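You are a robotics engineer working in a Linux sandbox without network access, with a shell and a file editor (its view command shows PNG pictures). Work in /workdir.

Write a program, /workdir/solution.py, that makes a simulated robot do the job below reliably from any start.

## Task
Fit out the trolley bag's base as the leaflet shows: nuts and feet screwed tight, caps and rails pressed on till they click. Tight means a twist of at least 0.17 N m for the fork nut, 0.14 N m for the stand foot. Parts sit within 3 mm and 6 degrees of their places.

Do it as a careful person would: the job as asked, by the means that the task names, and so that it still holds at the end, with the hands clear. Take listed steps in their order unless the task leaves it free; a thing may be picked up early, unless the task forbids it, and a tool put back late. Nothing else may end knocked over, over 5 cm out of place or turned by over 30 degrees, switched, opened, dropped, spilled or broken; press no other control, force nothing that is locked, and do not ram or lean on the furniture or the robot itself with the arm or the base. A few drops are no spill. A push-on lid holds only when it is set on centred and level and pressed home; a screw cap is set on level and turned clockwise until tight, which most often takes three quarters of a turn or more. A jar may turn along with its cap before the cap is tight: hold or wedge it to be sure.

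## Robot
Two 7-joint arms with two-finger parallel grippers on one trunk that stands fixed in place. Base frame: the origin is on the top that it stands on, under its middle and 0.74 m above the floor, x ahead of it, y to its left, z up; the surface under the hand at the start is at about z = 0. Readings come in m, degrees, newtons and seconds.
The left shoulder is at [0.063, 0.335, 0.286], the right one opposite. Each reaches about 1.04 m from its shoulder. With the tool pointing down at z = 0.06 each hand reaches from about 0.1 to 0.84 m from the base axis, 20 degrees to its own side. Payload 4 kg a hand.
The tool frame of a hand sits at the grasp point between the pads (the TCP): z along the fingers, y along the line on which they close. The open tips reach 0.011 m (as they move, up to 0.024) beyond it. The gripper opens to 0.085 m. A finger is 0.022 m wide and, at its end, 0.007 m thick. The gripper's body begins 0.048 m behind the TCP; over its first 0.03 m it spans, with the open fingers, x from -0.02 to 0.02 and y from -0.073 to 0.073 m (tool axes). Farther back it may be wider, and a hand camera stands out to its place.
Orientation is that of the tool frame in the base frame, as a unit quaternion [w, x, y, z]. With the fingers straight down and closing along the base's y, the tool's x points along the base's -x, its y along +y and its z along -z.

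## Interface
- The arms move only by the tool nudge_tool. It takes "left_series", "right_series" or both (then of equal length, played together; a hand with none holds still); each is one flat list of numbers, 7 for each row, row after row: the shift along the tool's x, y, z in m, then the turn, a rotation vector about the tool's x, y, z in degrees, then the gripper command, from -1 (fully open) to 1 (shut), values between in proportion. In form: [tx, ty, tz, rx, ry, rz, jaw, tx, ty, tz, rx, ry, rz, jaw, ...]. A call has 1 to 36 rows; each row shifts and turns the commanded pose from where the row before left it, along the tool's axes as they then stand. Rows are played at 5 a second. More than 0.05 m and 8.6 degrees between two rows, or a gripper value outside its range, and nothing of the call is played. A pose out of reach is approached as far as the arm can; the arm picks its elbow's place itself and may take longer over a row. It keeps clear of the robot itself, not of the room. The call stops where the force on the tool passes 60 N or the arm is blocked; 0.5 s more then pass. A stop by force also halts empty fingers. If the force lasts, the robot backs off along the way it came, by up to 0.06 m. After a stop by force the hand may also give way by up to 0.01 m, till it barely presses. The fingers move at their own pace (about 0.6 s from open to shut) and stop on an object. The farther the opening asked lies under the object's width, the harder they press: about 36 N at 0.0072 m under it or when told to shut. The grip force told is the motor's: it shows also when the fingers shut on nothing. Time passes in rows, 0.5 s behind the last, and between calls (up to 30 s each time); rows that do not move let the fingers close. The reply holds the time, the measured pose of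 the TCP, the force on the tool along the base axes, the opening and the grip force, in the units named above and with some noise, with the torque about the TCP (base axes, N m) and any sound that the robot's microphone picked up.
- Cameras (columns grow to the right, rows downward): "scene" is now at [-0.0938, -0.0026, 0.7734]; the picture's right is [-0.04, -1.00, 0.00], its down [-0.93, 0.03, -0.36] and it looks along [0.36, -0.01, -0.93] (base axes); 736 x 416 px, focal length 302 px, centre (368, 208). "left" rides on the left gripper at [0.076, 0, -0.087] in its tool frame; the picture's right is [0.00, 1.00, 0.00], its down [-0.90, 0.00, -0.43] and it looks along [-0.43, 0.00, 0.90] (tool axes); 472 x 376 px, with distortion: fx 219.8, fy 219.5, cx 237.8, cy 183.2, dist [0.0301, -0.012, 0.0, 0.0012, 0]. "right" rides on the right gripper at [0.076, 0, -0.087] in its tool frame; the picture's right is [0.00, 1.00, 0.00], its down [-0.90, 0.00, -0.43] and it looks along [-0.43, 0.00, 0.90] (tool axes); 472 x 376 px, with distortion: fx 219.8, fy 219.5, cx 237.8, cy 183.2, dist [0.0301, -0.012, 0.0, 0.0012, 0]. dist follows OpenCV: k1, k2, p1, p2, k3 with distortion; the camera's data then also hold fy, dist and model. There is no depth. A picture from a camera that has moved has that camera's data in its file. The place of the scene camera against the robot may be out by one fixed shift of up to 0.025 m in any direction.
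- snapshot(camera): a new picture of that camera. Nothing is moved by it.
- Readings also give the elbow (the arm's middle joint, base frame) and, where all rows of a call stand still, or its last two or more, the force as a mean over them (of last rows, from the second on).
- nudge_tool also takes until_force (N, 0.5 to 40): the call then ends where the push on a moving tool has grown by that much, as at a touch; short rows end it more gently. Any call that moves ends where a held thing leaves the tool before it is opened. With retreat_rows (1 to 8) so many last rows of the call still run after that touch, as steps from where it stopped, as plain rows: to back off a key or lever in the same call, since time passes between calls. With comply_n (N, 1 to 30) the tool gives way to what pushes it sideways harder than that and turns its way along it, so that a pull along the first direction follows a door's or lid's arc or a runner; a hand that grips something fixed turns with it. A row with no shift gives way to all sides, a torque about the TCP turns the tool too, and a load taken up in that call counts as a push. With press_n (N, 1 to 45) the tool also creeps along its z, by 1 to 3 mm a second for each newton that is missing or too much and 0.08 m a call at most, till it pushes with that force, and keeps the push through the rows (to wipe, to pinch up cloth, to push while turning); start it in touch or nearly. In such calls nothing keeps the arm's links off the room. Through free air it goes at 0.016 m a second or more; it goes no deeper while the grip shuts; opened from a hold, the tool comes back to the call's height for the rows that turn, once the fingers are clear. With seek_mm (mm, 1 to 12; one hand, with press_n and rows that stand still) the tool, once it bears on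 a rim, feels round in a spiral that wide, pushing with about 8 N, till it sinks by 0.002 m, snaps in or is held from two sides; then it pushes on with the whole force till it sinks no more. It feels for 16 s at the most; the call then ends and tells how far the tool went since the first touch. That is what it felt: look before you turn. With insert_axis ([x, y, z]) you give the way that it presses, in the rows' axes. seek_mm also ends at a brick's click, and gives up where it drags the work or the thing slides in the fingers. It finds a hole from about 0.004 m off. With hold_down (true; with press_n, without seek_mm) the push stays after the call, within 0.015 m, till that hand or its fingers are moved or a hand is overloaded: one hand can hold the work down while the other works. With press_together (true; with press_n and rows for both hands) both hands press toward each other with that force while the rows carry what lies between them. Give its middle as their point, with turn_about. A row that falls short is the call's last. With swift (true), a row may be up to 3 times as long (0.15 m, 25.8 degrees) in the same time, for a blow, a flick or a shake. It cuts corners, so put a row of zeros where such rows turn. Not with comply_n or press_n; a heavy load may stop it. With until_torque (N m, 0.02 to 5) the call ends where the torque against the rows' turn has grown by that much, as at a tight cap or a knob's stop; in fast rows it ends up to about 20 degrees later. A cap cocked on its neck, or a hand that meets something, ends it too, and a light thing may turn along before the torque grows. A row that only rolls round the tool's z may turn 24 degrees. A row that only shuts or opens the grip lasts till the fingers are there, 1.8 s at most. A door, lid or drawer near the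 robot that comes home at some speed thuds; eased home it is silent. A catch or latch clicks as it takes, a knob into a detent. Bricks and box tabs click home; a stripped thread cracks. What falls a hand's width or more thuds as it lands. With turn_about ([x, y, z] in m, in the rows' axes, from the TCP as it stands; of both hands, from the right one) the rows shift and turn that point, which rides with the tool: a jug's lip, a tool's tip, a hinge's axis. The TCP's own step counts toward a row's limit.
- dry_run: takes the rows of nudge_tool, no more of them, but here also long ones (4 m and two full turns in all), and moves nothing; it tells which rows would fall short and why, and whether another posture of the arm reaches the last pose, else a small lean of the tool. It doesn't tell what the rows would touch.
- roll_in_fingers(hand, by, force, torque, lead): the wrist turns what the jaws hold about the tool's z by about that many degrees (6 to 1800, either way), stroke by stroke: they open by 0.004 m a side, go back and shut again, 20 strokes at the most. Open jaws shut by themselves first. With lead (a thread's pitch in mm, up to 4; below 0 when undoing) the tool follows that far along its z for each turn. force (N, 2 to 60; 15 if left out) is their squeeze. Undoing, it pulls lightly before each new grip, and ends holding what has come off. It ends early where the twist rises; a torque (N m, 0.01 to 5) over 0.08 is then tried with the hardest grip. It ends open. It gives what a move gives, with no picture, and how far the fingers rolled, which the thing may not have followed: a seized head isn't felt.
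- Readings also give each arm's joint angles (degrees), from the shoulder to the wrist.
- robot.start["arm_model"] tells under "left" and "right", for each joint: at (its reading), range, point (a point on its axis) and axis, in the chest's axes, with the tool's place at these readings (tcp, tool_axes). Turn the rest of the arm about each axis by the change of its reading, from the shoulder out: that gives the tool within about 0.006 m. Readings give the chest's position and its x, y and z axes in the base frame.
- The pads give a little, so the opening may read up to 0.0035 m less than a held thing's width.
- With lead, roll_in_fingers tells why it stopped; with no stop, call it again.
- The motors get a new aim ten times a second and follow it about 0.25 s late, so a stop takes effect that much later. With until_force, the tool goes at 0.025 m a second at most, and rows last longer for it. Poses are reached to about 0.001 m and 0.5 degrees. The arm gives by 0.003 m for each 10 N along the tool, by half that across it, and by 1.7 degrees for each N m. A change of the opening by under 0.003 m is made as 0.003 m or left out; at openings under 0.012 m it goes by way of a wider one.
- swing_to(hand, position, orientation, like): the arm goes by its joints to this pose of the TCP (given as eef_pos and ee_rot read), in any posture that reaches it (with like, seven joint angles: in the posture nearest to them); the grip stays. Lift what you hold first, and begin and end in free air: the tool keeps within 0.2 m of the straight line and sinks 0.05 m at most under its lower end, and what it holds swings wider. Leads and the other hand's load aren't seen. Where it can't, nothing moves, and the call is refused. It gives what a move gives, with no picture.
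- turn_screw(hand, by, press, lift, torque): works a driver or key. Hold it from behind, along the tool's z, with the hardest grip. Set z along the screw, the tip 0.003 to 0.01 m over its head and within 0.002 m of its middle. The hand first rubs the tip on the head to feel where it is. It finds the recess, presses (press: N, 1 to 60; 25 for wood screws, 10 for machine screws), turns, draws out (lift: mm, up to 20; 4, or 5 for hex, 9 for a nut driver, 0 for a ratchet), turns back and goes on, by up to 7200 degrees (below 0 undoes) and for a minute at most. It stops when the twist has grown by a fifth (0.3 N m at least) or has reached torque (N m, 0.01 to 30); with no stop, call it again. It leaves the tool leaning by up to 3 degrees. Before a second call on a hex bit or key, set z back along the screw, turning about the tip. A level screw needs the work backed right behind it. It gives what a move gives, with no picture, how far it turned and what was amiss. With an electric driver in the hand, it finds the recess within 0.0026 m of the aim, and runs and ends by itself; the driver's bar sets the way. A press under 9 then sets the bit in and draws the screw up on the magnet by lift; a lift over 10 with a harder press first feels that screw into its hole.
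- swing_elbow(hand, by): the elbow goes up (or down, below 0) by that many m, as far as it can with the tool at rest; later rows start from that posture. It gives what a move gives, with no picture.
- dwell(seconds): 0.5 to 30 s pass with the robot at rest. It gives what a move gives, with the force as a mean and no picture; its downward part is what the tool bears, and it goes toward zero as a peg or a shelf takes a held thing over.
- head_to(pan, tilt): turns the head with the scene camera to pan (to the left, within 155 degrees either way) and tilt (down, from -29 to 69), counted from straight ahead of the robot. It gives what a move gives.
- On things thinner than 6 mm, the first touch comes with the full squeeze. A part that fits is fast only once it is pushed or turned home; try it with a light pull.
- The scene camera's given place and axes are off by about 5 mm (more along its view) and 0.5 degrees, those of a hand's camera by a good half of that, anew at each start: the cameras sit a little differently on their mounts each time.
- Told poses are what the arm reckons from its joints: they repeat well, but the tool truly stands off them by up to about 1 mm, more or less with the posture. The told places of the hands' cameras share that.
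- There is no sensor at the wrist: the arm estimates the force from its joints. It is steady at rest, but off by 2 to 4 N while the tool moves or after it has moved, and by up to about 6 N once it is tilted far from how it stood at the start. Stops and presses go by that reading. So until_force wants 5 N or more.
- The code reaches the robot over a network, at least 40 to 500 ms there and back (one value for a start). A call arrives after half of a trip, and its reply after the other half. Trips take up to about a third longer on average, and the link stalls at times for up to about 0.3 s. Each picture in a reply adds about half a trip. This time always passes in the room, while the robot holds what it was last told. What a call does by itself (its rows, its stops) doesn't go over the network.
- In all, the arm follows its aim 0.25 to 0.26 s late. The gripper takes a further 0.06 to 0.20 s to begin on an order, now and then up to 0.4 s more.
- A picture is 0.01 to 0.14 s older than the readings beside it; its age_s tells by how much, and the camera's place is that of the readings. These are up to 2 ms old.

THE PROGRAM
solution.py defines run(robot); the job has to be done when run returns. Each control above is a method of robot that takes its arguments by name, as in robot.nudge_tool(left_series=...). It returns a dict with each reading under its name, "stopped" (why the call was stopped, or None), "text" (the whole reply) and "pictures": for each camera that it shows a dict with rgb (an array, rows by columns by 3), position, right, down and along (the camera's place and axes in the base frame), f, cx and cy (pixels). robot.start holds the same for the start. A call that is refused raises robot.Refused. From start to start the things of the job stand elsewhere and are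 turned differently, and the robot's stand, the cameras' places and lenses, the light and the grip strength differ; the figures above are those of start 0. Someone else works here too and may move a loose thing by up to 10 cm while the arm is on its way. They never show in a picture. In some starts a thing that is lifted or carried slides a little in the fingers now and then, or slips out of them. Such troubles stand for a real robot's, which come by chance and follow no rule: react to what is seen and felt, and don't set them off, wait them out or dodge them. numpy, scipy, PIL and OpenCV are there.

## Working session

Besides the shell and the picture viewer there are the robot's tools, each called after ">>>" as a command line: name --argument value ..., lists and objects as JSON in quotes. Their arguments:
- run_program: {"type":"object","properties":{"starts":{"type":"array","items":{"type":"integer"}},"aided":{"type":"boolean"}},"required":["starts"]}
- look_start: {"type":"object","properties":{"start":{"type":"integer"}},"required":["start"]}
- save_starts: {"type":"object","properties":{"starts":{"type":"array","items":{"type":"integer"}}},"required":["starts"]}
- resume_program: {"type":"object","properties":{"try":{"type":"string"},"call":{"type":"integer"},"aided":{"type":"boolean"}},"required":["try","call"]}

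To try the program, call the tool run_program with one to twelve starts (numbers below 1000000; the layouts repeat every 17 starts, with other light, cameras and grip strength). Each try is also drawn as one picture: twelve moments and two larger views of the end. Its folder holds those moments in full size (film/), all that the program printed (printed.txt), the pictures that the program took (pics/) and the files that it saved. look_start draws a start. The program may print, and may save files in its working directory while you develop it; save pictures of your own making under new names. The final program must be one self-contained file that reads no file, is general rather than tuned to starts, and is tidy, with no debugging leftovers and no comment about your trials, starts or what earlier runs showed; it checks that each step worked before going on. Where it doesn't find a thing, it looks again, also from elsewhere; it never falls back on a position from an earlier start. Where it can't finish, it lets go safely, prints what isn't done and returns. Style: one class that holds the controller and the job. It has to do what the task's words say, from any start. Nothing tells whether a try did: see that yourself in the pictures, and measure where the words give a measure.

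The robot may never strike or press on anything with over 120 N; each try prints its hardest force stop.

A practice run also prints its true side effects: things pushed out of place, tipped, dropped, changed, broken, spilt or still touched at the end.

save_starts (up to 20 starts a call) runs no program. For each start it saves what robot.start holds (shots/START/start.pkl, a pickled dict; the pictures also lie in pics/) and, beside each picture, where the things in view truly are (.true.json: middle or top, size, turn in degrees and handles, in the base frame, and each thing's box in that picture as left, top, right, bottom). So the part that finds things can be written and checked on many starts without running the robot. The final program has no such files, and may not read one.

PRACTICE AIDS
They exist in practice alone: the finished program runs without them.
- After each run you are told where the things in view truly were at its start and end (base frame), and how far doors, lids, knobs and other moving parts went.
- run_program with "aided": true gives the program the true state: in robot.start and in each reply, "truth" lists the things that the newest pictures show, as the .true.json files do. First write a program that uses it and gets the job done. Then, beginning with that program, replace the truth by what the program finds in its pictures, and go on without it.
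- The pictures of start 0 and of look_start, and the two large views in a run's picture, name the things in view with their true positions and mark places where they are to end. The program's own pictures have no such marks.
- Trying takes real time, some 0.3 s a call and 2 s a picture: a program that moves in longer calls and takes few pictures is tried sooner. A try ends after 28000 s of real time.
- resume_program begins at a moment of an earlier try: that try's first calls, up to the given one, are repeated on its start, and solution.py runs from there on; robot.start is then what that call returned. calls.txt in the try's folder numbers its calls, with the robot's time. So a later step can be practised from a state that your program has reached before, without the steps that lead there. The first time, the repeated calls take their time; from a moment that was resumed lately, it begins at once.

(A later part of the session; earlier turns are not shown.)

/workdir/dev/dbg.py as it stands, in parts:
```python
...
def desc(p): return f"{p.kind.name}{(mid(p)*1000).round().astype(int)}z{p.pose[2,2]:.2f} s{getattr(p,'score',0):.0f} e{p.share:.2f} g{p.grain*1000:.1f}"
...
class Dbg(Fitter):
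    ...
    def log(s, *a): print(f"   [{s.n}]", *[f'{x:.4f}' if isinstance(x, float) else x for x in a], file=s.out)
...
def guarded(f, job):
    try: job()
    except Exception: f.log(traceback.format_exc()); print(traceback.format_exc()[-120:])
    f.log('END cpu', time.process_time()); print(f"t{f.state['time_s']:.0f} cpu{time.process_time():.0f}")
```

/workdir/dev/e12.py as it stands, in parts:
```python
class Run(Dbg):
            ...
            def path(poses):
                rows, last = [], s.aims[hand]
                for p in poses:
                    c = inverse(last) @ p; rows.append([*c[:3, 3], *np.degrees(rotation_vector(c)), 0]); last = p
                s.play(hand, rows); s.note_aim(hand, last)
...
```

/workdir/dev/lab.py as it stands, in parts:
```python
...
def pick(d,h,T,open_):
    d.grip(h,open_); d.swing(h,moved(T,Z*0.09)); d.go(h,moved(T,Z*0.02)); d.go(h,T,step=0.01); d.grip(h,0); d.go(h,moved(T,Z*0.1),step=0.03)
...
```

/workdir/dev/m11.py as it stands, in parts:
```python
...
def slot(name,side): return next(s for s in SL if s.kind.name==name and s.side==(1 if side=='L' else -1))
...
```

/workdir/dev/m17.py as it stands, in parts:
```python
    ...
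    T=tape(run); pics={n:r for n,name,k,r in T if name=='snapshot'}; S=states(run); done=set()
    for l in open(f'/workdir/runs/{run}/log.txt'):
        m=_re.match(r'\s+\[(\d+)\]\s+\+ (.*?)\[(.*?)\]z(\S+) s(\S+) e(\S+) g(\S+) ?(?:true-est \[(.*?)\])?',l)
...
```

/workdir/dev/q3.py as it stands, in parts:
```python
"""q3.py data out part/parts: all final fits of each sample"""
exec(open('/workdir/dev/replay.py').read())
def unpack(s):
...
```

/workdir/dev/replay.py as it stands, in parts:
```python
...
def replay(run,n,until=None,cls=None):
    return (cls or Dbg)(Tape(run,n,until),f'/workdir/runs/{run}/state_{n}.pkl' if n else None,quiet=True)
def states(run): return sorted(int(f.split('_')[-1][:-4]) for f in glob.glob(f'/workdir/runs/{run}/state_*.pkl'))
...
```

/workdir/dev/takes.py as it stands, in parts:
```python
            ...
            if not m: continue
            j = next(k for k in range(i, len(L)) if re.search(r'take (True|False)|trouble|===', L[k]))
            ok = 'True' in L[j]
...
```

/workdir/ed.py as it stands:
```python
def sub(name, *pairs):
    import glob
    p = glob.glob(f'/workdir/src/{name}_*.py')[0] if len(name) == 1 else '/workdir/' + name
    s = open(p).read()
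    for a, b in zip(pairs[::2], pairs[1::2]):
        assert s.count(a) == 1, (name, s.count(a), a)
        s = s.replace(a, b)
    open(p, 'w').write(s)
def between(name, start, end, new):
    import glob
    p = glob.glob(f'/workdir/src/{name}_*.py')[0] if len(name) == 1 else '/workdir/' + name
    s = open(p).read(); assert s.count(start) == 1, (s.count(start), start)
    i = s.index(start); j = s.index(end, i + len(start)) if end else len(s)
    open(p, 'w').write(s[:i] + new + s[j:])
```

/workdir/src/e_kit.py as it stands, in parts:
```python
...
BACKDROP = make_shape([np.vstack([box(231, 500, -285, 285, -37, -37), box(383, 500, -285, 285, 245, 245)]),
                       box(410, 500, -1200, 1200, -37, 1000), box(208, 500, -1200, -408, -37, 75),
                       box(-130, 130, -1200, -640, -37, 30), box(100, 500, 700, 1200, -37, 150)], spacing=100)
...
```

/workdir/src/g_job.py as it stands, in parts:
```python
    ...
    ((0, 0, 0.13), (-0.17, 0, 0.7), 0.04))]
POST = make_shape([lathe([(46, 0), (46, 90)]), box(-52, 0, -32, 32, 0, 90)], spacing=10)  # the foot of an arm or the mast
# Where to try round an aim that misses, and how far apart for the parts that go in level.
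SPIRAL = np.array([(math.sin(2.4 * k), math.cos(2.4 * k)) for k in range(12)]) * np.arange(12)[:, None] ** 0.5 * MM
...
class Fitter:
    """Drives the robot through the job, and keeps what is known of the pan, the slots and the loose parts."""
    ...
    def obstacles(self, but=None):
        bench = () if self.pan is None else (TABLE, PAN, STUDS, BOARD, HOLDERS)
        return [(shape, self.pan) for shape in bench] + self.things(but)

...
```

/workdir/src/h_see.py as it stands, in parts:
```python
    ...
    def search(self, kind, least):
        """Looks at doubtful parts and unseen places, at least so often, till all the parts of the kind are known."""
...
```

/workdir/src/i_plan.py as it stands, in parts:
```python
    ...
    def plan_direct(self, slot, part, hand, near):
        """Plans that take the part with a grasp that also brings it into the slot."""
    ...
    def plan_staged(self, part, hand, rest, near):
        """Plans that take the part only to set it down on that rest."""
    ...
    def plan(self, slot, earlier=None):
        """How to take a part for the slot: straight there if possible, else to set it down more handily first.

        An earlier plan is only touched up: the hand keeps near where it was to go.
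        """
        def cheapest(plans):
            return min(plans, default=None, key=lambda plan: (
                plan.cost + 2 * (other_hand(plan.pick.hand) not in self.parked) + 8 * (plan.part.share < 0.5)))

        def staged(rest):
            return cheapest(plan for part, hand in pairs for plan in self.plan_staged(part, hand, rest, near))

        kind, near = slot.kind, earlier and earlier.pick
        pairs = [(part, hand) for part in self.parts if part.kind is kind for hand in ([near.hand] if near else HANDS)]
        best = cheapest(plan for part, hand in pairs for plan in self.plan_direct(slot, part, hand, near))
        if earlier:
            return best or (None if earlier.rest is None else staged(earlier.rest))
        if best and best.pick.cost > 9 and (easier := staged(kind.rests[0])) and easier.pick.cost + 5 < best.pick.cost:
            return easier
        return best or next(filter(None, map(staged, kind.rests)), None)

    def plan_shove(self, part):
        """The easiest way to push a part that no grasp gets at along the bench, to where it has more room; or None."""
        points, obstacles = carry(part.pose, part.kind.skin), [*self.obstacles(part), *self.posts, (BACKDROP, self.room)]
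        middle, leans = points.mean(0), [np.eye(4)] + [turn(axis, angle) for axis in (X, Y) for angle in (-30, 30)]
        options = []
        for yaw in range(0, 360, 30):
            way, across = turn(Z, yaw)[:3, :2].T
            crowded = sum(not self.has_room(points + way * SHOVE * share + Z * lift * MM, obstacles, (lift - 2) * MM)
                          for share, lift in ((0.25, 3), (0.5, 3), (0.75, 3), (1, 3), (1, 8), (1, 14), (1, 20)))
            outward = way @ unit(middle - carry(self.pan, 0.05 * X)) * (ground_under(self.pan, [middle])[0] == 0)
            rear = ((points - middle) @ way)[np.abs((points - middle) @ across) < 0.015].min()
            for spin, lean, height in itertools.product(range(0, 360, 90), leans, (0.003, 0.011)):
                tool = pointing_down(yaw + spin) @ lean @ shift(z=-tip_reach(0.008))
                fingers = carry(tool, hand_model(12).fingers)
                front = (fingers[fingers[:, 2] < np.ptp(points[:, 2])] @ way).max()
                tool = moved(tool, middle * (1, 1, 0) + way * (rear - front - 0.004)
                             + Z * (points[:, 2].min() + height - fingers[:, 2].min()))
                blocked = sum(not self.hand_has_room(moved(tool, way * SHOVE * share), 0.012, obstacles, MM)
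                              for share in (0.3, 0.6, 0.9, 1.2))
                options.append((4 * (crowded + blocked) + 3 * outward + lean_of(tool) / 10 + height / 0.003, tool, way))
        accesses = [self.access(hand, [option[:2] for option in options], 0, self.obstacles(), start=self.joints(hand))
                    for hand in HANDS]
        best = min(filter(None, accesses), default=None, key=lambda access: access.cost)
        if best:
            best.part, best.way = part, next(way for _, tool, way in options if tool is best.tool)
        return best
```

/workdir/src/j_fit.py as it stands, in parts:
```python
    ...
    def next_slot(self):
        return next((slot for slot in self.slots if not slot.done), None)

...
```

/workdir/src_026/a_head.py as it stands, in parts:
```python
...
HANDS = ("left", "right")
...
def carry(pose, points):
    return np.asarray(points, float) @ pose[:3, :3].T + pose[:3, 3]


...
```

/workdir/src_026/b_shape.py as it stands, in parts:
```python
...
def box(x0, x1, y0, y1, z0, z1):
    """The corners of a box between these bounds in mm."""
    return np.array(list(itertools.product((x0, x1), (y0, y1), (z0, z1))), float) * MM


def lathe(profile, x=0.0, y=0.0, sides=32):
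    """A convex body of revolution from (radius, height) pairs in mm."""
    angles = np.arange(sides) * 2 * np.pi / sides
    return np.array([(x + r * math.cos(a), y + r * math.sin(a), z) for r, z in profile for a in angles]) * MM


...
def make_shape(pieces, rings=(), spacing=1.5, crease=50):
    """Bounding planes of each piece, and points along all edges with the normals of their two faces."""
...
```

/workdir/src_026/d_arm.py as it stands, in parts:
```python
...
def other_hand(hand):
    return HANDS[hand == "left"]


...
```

```bash
cd /workdir && cat src/d_arm.py | sed -n 1,45p; for r in $(ls -d runs/0{19,20,21,22,24,28}_start* | sed 's/runs\///'); do n=${r#*start}; if [ $((n%17)) = 16 ]; then echo "== $r"; grep -A22 -m1 "plan .* fork nut\[ *10[6-9] -26" runs/$r/log.txt | grep -E "plan|again|until_force|take|w0.0|w2[0-9]\." | cut -c1-170; fi; done
```

```text
# ---------------------------------------------------------------- the arms

def other_hand(hand):
    return HANDS[hand == "left"]


def make_arm(model, chest):
    """The arm's joint axes with all joints at zero, in the base frame."""
    undo, axes, points = pose_of(chest), [], []
    for at, point, axis in zip(model["at"], np.array(model["point"]), np.array(model["axis"])):
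        axes.append(undo[:3, :3] @ unit(axis))
        points.append(carry(undo, point))
        undo = undo @ pose_of(point) @ turn(axis, -at) @ pose_of(-point)
    axes, points = np.array(axes), np.array(points)
    tool = undo @ pose_of(model["tcp"], np.array(model["tool_axes"]).T)
    return Bag(axes=axes, points=points, tool=tool, signs=np.sign(axes.sum(1)), limits=np.array(model["range"]),
               shoulder=np.r_[points[0, :2], points[1, 2]], upper=points[3, 2] - points[1, 2],
               fore=points[5, 2] - points[3, 2], wrist=tool[2, 3] - points[5, 2])


def forward(arm, joints):
    """The tool's pose, and the shoulder, elbow and wrist, at these joint angles."""
    pose, places = np.eye(4), []
    for angle, point, axis in zip(np.radians(joints), arm.points, arm.axes):
        places.append(pose[:3, :3] @ point + pose[:3, 3])
        spin = rotation(axis * angle)
        pose = pose @ pose_of(point - spin @ point, spin)
    return pose @ arm.tool, np.array(places)[1::2]


def postures(arm, tool, swivels):
    """Joint angles that reach the pose, with the elbow swung from straight up by each of the swivels."""
    line = tool[:3, 3] - arm.wrist * tool[:3, 2] - arm.shoulder
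    span = np.linalg.norm(line)
    if not 0.2 < span < arm.upper + arm.fore - 0.01:
        return np.zeros((0, 7))
    along = (span ** 2 + arm.upper ** 2 - arm.fore ** 2) / (2 * span)
    side = unit(np.cross(line, Z) + 1e-9)
    swivels = np.radians(swivels)[:, None]
    upper = line / span * along + math.sqrt(arm.upper ** 2 - along ** 2) * (
        np.cos(swivels) * np.cross(side, line / span) + np.sin(swivels) * side)
    found = []
    for lean in (1, -1):
        q1 = np.arctan2(lean * upper[:, 1], lean * upper[:, 0])
        q2 = lean * np.arccos(upper[:, 2] / arm.upper)
== 020_start33
   [105] plan left fork nut[ 107 -264   13]z0.03 s576 e0.65 g1.6 cost18.1 lean43 w25 open33 rest [-0. -0. -1.]
   [112] again None
   [112] take False
   [112] plan left fork nut[ 109 -264   13]z-0.00 s1059 e0.72 g0.8 cost13.8 lean30 w25 open37 rest [1. 0. 0.]
== 021_start16
   [185] plan left fork nut[ 109 -262   13]z-0.00 s769 e0.73 g0.9 cost29.7 lean31 w25 open31 rest [-0. -0. -1.]
   [193] again None
   [193] take False
== 021_start33
   [94] plan right fork nut[ 107 -264   14]z0.00 s695 e0.67 g1.6 cost17.6 lean45 w25 open37 rest [-0. -0. -1.]
   [101]   + axle cap[ 217 -240   26]z-0.00 s3689 e0.76 g0.4 true-est [-0.4 -0.1  0. ] yaw0.0 tilt90
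   [101] again right fork nut[ 104 -263   11]z-0.01 s1296 e0.66 g0.8 cost19.8 lean45 w25 open33 rest [-0. -0. -1.]
103 t298 nudge_tool {'until_force': 6} r[ 123.3 -264.9   28. ] l45 y-94 w33.3 F[ 2 -1  0]
104 t299 nudge_tool  r[ 123.3 -264.8   27.9] l45 y-94 w23.2 F[ 2 -1  0]
105 t301 nudge_tool  r[ 122.7 -264.8  155.1] l45 y-94 w23.2 F[ 1  0 -3] H[ 2.6  0.2 -3.7]t90
   [105] take True
106 t310 swing_to  r[415.9  15.3 152.2] l45 y-150 w23.2 F[-1 -2 -1] dq133 off0 H[ 3.1  0.2 -3.9]t179
== 022_start50
   [129] plan left fork nut[ 108 -266   11]z-0.00 s747 e0.69 g1.6 cost15.1 lean27 w25 open41 rest [1. 0. 0.]
   [136] again left fork nut[ 108 -263   13]z0.00 s1680 e0.88 g0.8 cost13.7 lean27 w25 open41 rest [1. 0. 0.]
138 t513 nudge_tool {'until_force': 6} l[ 115.4 -257.9   33.7] l27 y89 w41.7 F[1 0 0]
139 t514 nudge_tool  l[ 115.6 -258.1   34.2] l27 y89 w24.2 F[0 0 1]
140 t516 nudge_tool  l[ 114.9 -257.7  158.4] l27 y89 w23.8 F[-2  0 -2] H[-0.1  0.8  1.9]t90
   [140] take True
141 t519 swing_to  l[ 270.1 -145.4  159.1] l23 y90 w23.8 F[ 0  0 -2] dq23 off1 H[-1.   0.4  1.7]t90
143 t521 nudge_tool  l[ 269.6 -145.2  163.4] l23 y90 w23.8 F[ 0  0 -3] H[ 0.9  0.2 -1.6]t90
== 024_start67
   [123] plan left fork nut[ 108 -265   11]z0.00 s687 e0.68 g1.6 cost19.3 lean27 w25 open41 rest [1. 0. 0.]
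   [130] again left fork nut[ 108 -265   12]z-0.01 s1548 e0.83 g0.8 cost19.7 lean27 w25 open37 rest [1. 0. 0.]
132 t462 nudge_tool {'until_force': 6} l[ 114.5 -259.8   33.7] l27 y89 w37.2 F[1 1 2]
133 t463 nudge_tool  l[ 115.3 -259.6   34.2] l27 y89 w24.0 F[1 1 2]
134 t465 nudge_tool  l[ 115.4 -259.6  159.3] l27 y89 w23.5 F[0 0 0] H[0.  0.4 0.8]t90
   [134] take True
135 t466 nudge_tool  l[ 115.5 -259.   189.5] l27 y89 w23.5 F[ 0  0 -1] H[0.  0.8 0.9]t90
136 t468 swing_to  l[ 268.  -144.3  189.8] l22 y90 w23.5 F[-1 -1  0] dq22 off2 H[0.6 0.3 0.9]t89
137 t469 nudge_tool  l[ 268.  -144.7  160.2] l22 y90 w23.5 F[-1  1  1] H[0.5 0.8 1.3]t89
== 028_start118
   [109] plan left fork nut[ 107 -265   12]z0.00 s635 e0.65 g1.6 cost42.9 lean30 w25 open31 rest [-0. -0. -1.]
   [116]   + axle cap[ 216 -239   26]z0.00 s814 e0.73 g1.1 true-est [ 0.9 -1.2 -0. ] yaw0.0 tilt90
   [116]   + axle pin[  11 -363   32]z1.00 s644 e0.47 g1.2 true-est [260.  146.1  -4.6] yaw0.0 tilt90
   [116] again left fork nut[ 109 -263   12]z0.66 s721 e0.53 g0.9 cost25.1 lean32 w25 open33 rest [-0. -0. -1.]
118 t473 nudge_tool {'until_force': 6} l[ 105.7 -250.7   33.5] l32 y96 w33.2 F[0 0 1]
119 t475 nudge_tool  l[ 105.6 -250.7   33.7] l32 y96 w0.0 F[1 0 1] STOP stopped in row 1 (left hand): the held thing left the tool; the commanded pose is now the measured
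== 028_start135
   [132] plan left fork nut[ 107 -265   12]z-0.00 s676 e0.66 g1.6 cost37.5 lean30 w25 open33 rest [-0. -0. -1.]
   [140] again left fork nut[ 109 -265   13]z-0.00 s337 e0.60 g1.6 cost39.0 lean30 w25 open37 rest [-0. -0. -1.]
142 t450 nudge_tool {'until_force': 6} l[ 107.2 -253.    33.5] l30 y89 w37.2 F[ 0  2 -3]
143 t451 nudge_tool  l[ 107.2 -254.4   39. ] l30 y89 w0.0 F[-2  4 -1]
   [145] take False
   [145] plan left fork nut[ 109 -265   13]z-0.00 s337 e0.60 ginf cost38.9 lean30 w25 open37 rest [-0. -0. -1.]
== 028_start152
   [124] plan left fork nut[ 107 -265   11]z0.00 s753 e0.72 g1.6 cost18.2 lean23 w25 open33 rest [1. 0. 0.]
   [131]   + axle cap[ 216 -240   26]z-0.00 s2299 e0.69 g0.5 true-est [1.2 0.4 0. ] yaw0.0 tilt90
   [131] again left fork nut[ 109 -264   12]z0.00 s2003 e0.75 g0.8 cost15.7 lean33 w25 open37 rest [1. 0. 0.]
133 t475 nudge_tool {'until_force': 6} l[ 118.3 -259.4   32.4] l33 y-92 w37.3 F[1 1 2]
134 t476 nudge_tool  l[ 118.4 -259.5   33.1] l33 y-92 w23.9 F[1 2 4]
135 t478 nudge_tool  l[ 118.7 -259.5  158.4] l33 y-92 w23.6 F[0 2 0] H[ 0.6 -0.1  2.3]t90
   [135] take True
136 t479 nudge_tool  l[ 119.1 -258.8  187.5] l33 y-92 w23.6 F[ 1  0 -1] H[ 1.2 -0.5  2. ]t90
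```

```bash
cd /workdir && export OMP_NUM_THREADS=1 OPENBLAS_NUM_THREADS=1 && cat > dev/w5.py <<'EOF'
exec(open('/workdir/dev/replay.py').read())
import re
Dbg.log=lambda *a:None
for run in sys.argv[1:]:
    L=open(f'/workdir/runs/{run}/log.txt').read()
    for st in states(run):
        m=re.search(rf'=== \[{st}\].*?(?====|\Z)',L,re.S)
        if not m: continue
        blk=m.group(0); c=re.search(r'\] plan \w+ .*cost(\S+)',blk)
        if not c or float(c.group(1))<14: continue
        f=replay(run,st); slot=f.next_slot()
        if slot.filled: continue
        kind=slot.kind; pairs=[(p,h) for p in f.parts if p.kind is kind for h in HANDS]
        old=Fitter.plan(f,slot)
        if not old or old.pick.cost<=9: continue
        def cheapest(P): return min(P,default=None,key=lambda plan:plan.cost+2*(other_hand(plan.pick.hand) not in f.parked)+8*(plan.part.share<.5))
        P=[cheapest(pl for p,h in pairs for pl in f.plan_direct(slot,p,h,None))]+[cheapest(pl for p,h in pairs for pl in f.plan_staged(p,h,r,None)) for r in kind.rests]
        out=re.search(r'take (True|False)',blk); 
        print(run[:3],run[9:],st,desc(old.part),'laid' if old.part.laid.any() else '', 'old %.0f'%old.pick.cost, 'D' if old.rest is None else old.rest, [p and '%.0f/%.0f'%(p.pick.cost,p.cost) for p in P], out and out.group(1), 'again None' in blk, 'trouble' in blk,flush=True)
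EOF
R=$(ls runs | grep -E '^(028|024|022)_'); A=$(echo "$R" | sed -n '1~2p'); B=$(echo "$R" | sed -n '2~2p'); (timeout 560 python3 dev/w5.py $A > /tmp/w2a.txt 2>&1 & timeout 560 python3 dev/w5.py $B > /tmp/w2b.txt 2>&1; wait); cat /tmp/w2a.txt /tmp/w2b.txt | tr -d "'" | cut -c1-220
```

```text
022 36 413 stand foot[423 166  24]z-0.05 s0 e1.00 ginf laid old 9 [-0. -0. -1.] [None, 9/15, 2/3, 6/14] True False False
022 36 465 stand foot[271 -83  52]z-0.05 s0 e1.00 ginf laid old 9 [-0. -0. -1.] [None, 9/15, 2/2, 6/11] True False False
022 40 123 fork nut[ 160 -289   12]z0.00 s962 e0.63 g1.5  old 14 [-0. -0. -1.] [None, 14/24, 7/7, 8/14, 7/11] True False False
024 57 117 fork nut[ 159 -288   12]z0.00 s902 e0.63 g1.6  old 11 [-0. -0. -1.] [None, 11/21, 7/7, 8/14, 7/11] True False False
024 61 153 fork nut[447  55  21]z-0.00 s356 e0.73 g1.3  old 9 [-0. -0. -1.] [None, 9/15, 1/1, 9/13, 8/9] False True False
024 61 520 grab handle[ 470 -377   23]z0.99 s6371 e0.70 g1.0  old 15 [-0. -0. -1.] [None, 15/16, 18/25, None] True False False
024 61 667 handle cap[159 285   9]z0.01 s1225 e0.72 g0.9  old 10 [-0. -0. -1.] [None, 10/21, 10/10, None] True False False
028 118 75 fork nut[173 457  14]z0.53 s698 e0.73 g1.7  old 14 D [14/15, 10/12, 7/7, 7/19, 6/6] True False False
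028 118 109 fork nut[ 107 -265   12]z0.00 s635 e0.65 g1.6  old 31 [-0. -0. -1.] [None, 31/43, 18/20, 19/24, 21/27] False False False
028 118 121 fork nut[ 109 -263   12]z0.66 s721 e0.53 ginf  old 20 [-0. -0. -1.] [None, 20/24, 16/19, 18/34, 16/17] False True False
028 152 124 fork nut[ 107 -265   11]z0.00 s753 e0.72 g1.6  old 16 [1. 0. 0.] [None, None, 16/18, 14/18, 16/23] True False False
022 42 368 stand foot[128 335  16]z-0.05 s975 e0.56 g1.0  old 12 [1.   0.   0.05] [None, None, 12/15, 12/16] True False False
022 50 129 fork nut[ 108 -266   11]z-0.00 s747 e0.69 g1.6  old 17 [1. 0. 0.] [None, None, 17/19, 14/18, 17/24] True False False
022 50 525 handle cap[115 245   9]z0.01 s920 e0.67 g1.4  old 14 [-0. -0. -1.] [None, 14/25, 12/13, None] True False False
024 63 105 fork nut[ 13 410  12]z0.66 s365 e0.70 g2.1  old 12 [-0. -0. -1.] [None, 12/17, 9/9, 12/22, 12/12] False True False
024 67 123 fork nut[ 108 -265   11]z0.00 s687 e0.68 g1.6  old 17 [1. 0. 0.] [None, None, 17/22, 17/22, 21/28] True False False
```

```bash
cd /workdir && cat > /tmp/e3.py <<'EOF'
import sys; sys.path.insert(0, '/workdir')
from ed import *
between('i', '        if best and best.pick.cost > 9 and (easier', '    def plan_shove', '''        for rank, rest in enumerate(kind.rests):
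            awkward = best.pick.cost if best else np.inf
            if awkward > (14 if rank else 9) and (easier := staged(rest)) and easier.pick.cost + 5 < awkward:
                best = easier
        return best

''')
sub('i', '''        points, obstacles = carry(part.pose, part.kind.skin), [*self.obstacles(part), *self.posts, (BACKDROP, self.room)]
''', '''        points, obstacles = carry(part.pose, part.kind.skin), self.obstacles(part) + self.posts
        obstacles.append((BACKDROP, self.room))
''', '''"""How to take a part for the slot: straight there if possible, else to set it down more handily first.''',
'''"""How to take a part for the slot: straight there if that is easy, else to set it down more handily first.''')
sub('g', '''POST = make_shape([lathe([(46, 0), (46, 90)]), box(-52, 0, -32, 32, 0, 90)], spacing=10)  # the foot of an arm or the mast
''', '''# The foot of an arm or of the mast.
POST = make_shape([lathe([(46, 0), (46, 90)]), box(-52, 0, -32, 32, 0, 90)], spacing=10)
''')
EOF
python3 /tmp/e3.py && sed -n '/def plan(self/,/def plan_shove/p' src/i_plan.py && cat > dev/full.py <<'EOF'
class Run(Dbg):
    def next_slot(s):
        if os.path.exists('/workdir/stop') or s.state['time_s'] > LIMIT: return None
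        slot = super().next_slot()
        return None if slot and slot.tries >= TRIES else slot
LIMIT, TRIES = 3500, 20
def run(robot):
    f = Run(robot); import builtins; P = builtins.print; globals()['print'] = lambda *a, **k: P(*a, **{'file': f.out, **k})
    guarded(f, f.run); P(''.join('+' if x.done else '-' for x in f.slots), round(f.state['time_s']))
EOF
./mk.sh full && python3 -c "import solution"
```

```text
    def plan(self, slot, earlier=None):
        """How to take a part for the slot: straight there if that is easy, else to set it down more handily first.

        An earlier plan is only touched up: the hand keeps near where it was to go.
        """
        def cheapest(plans):
            return min(plans, default=None, key=lambda plan: (
                plan.cost + 2 * (other_hand(plan.pick.hand) not in self.parked) + 8 * (plan.part.share < 0.5)))

        def staged(rest):
            return cheapest(plan for part, hand in pairs for plan in self.plan_staged(part, hand, rest, near))

        kind, near = slot.kind, earlier and earlier.pick
        pairs = [(part, hand) for part in self.parts if part.kind is kind for hand in ([near.hand] if near else HANDS)]
        best = cheapest(plan for part, hand in pairs for plan in self.plan_direct(slot, part, hand, near))
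        if earlier:
            return best or (None if earlier.rest is None else staged(earlier.rest))
        for rank, rest in enumerate(kind.rests):
            awkward = best.pick.cost if best else np.inf
            if awkward > (14 if rank else 9) and (easier := staged(rest)) and easier.pick.cost + 5 < awkward:
                best = easier
        return best

    def plan_shove(self, part):
```

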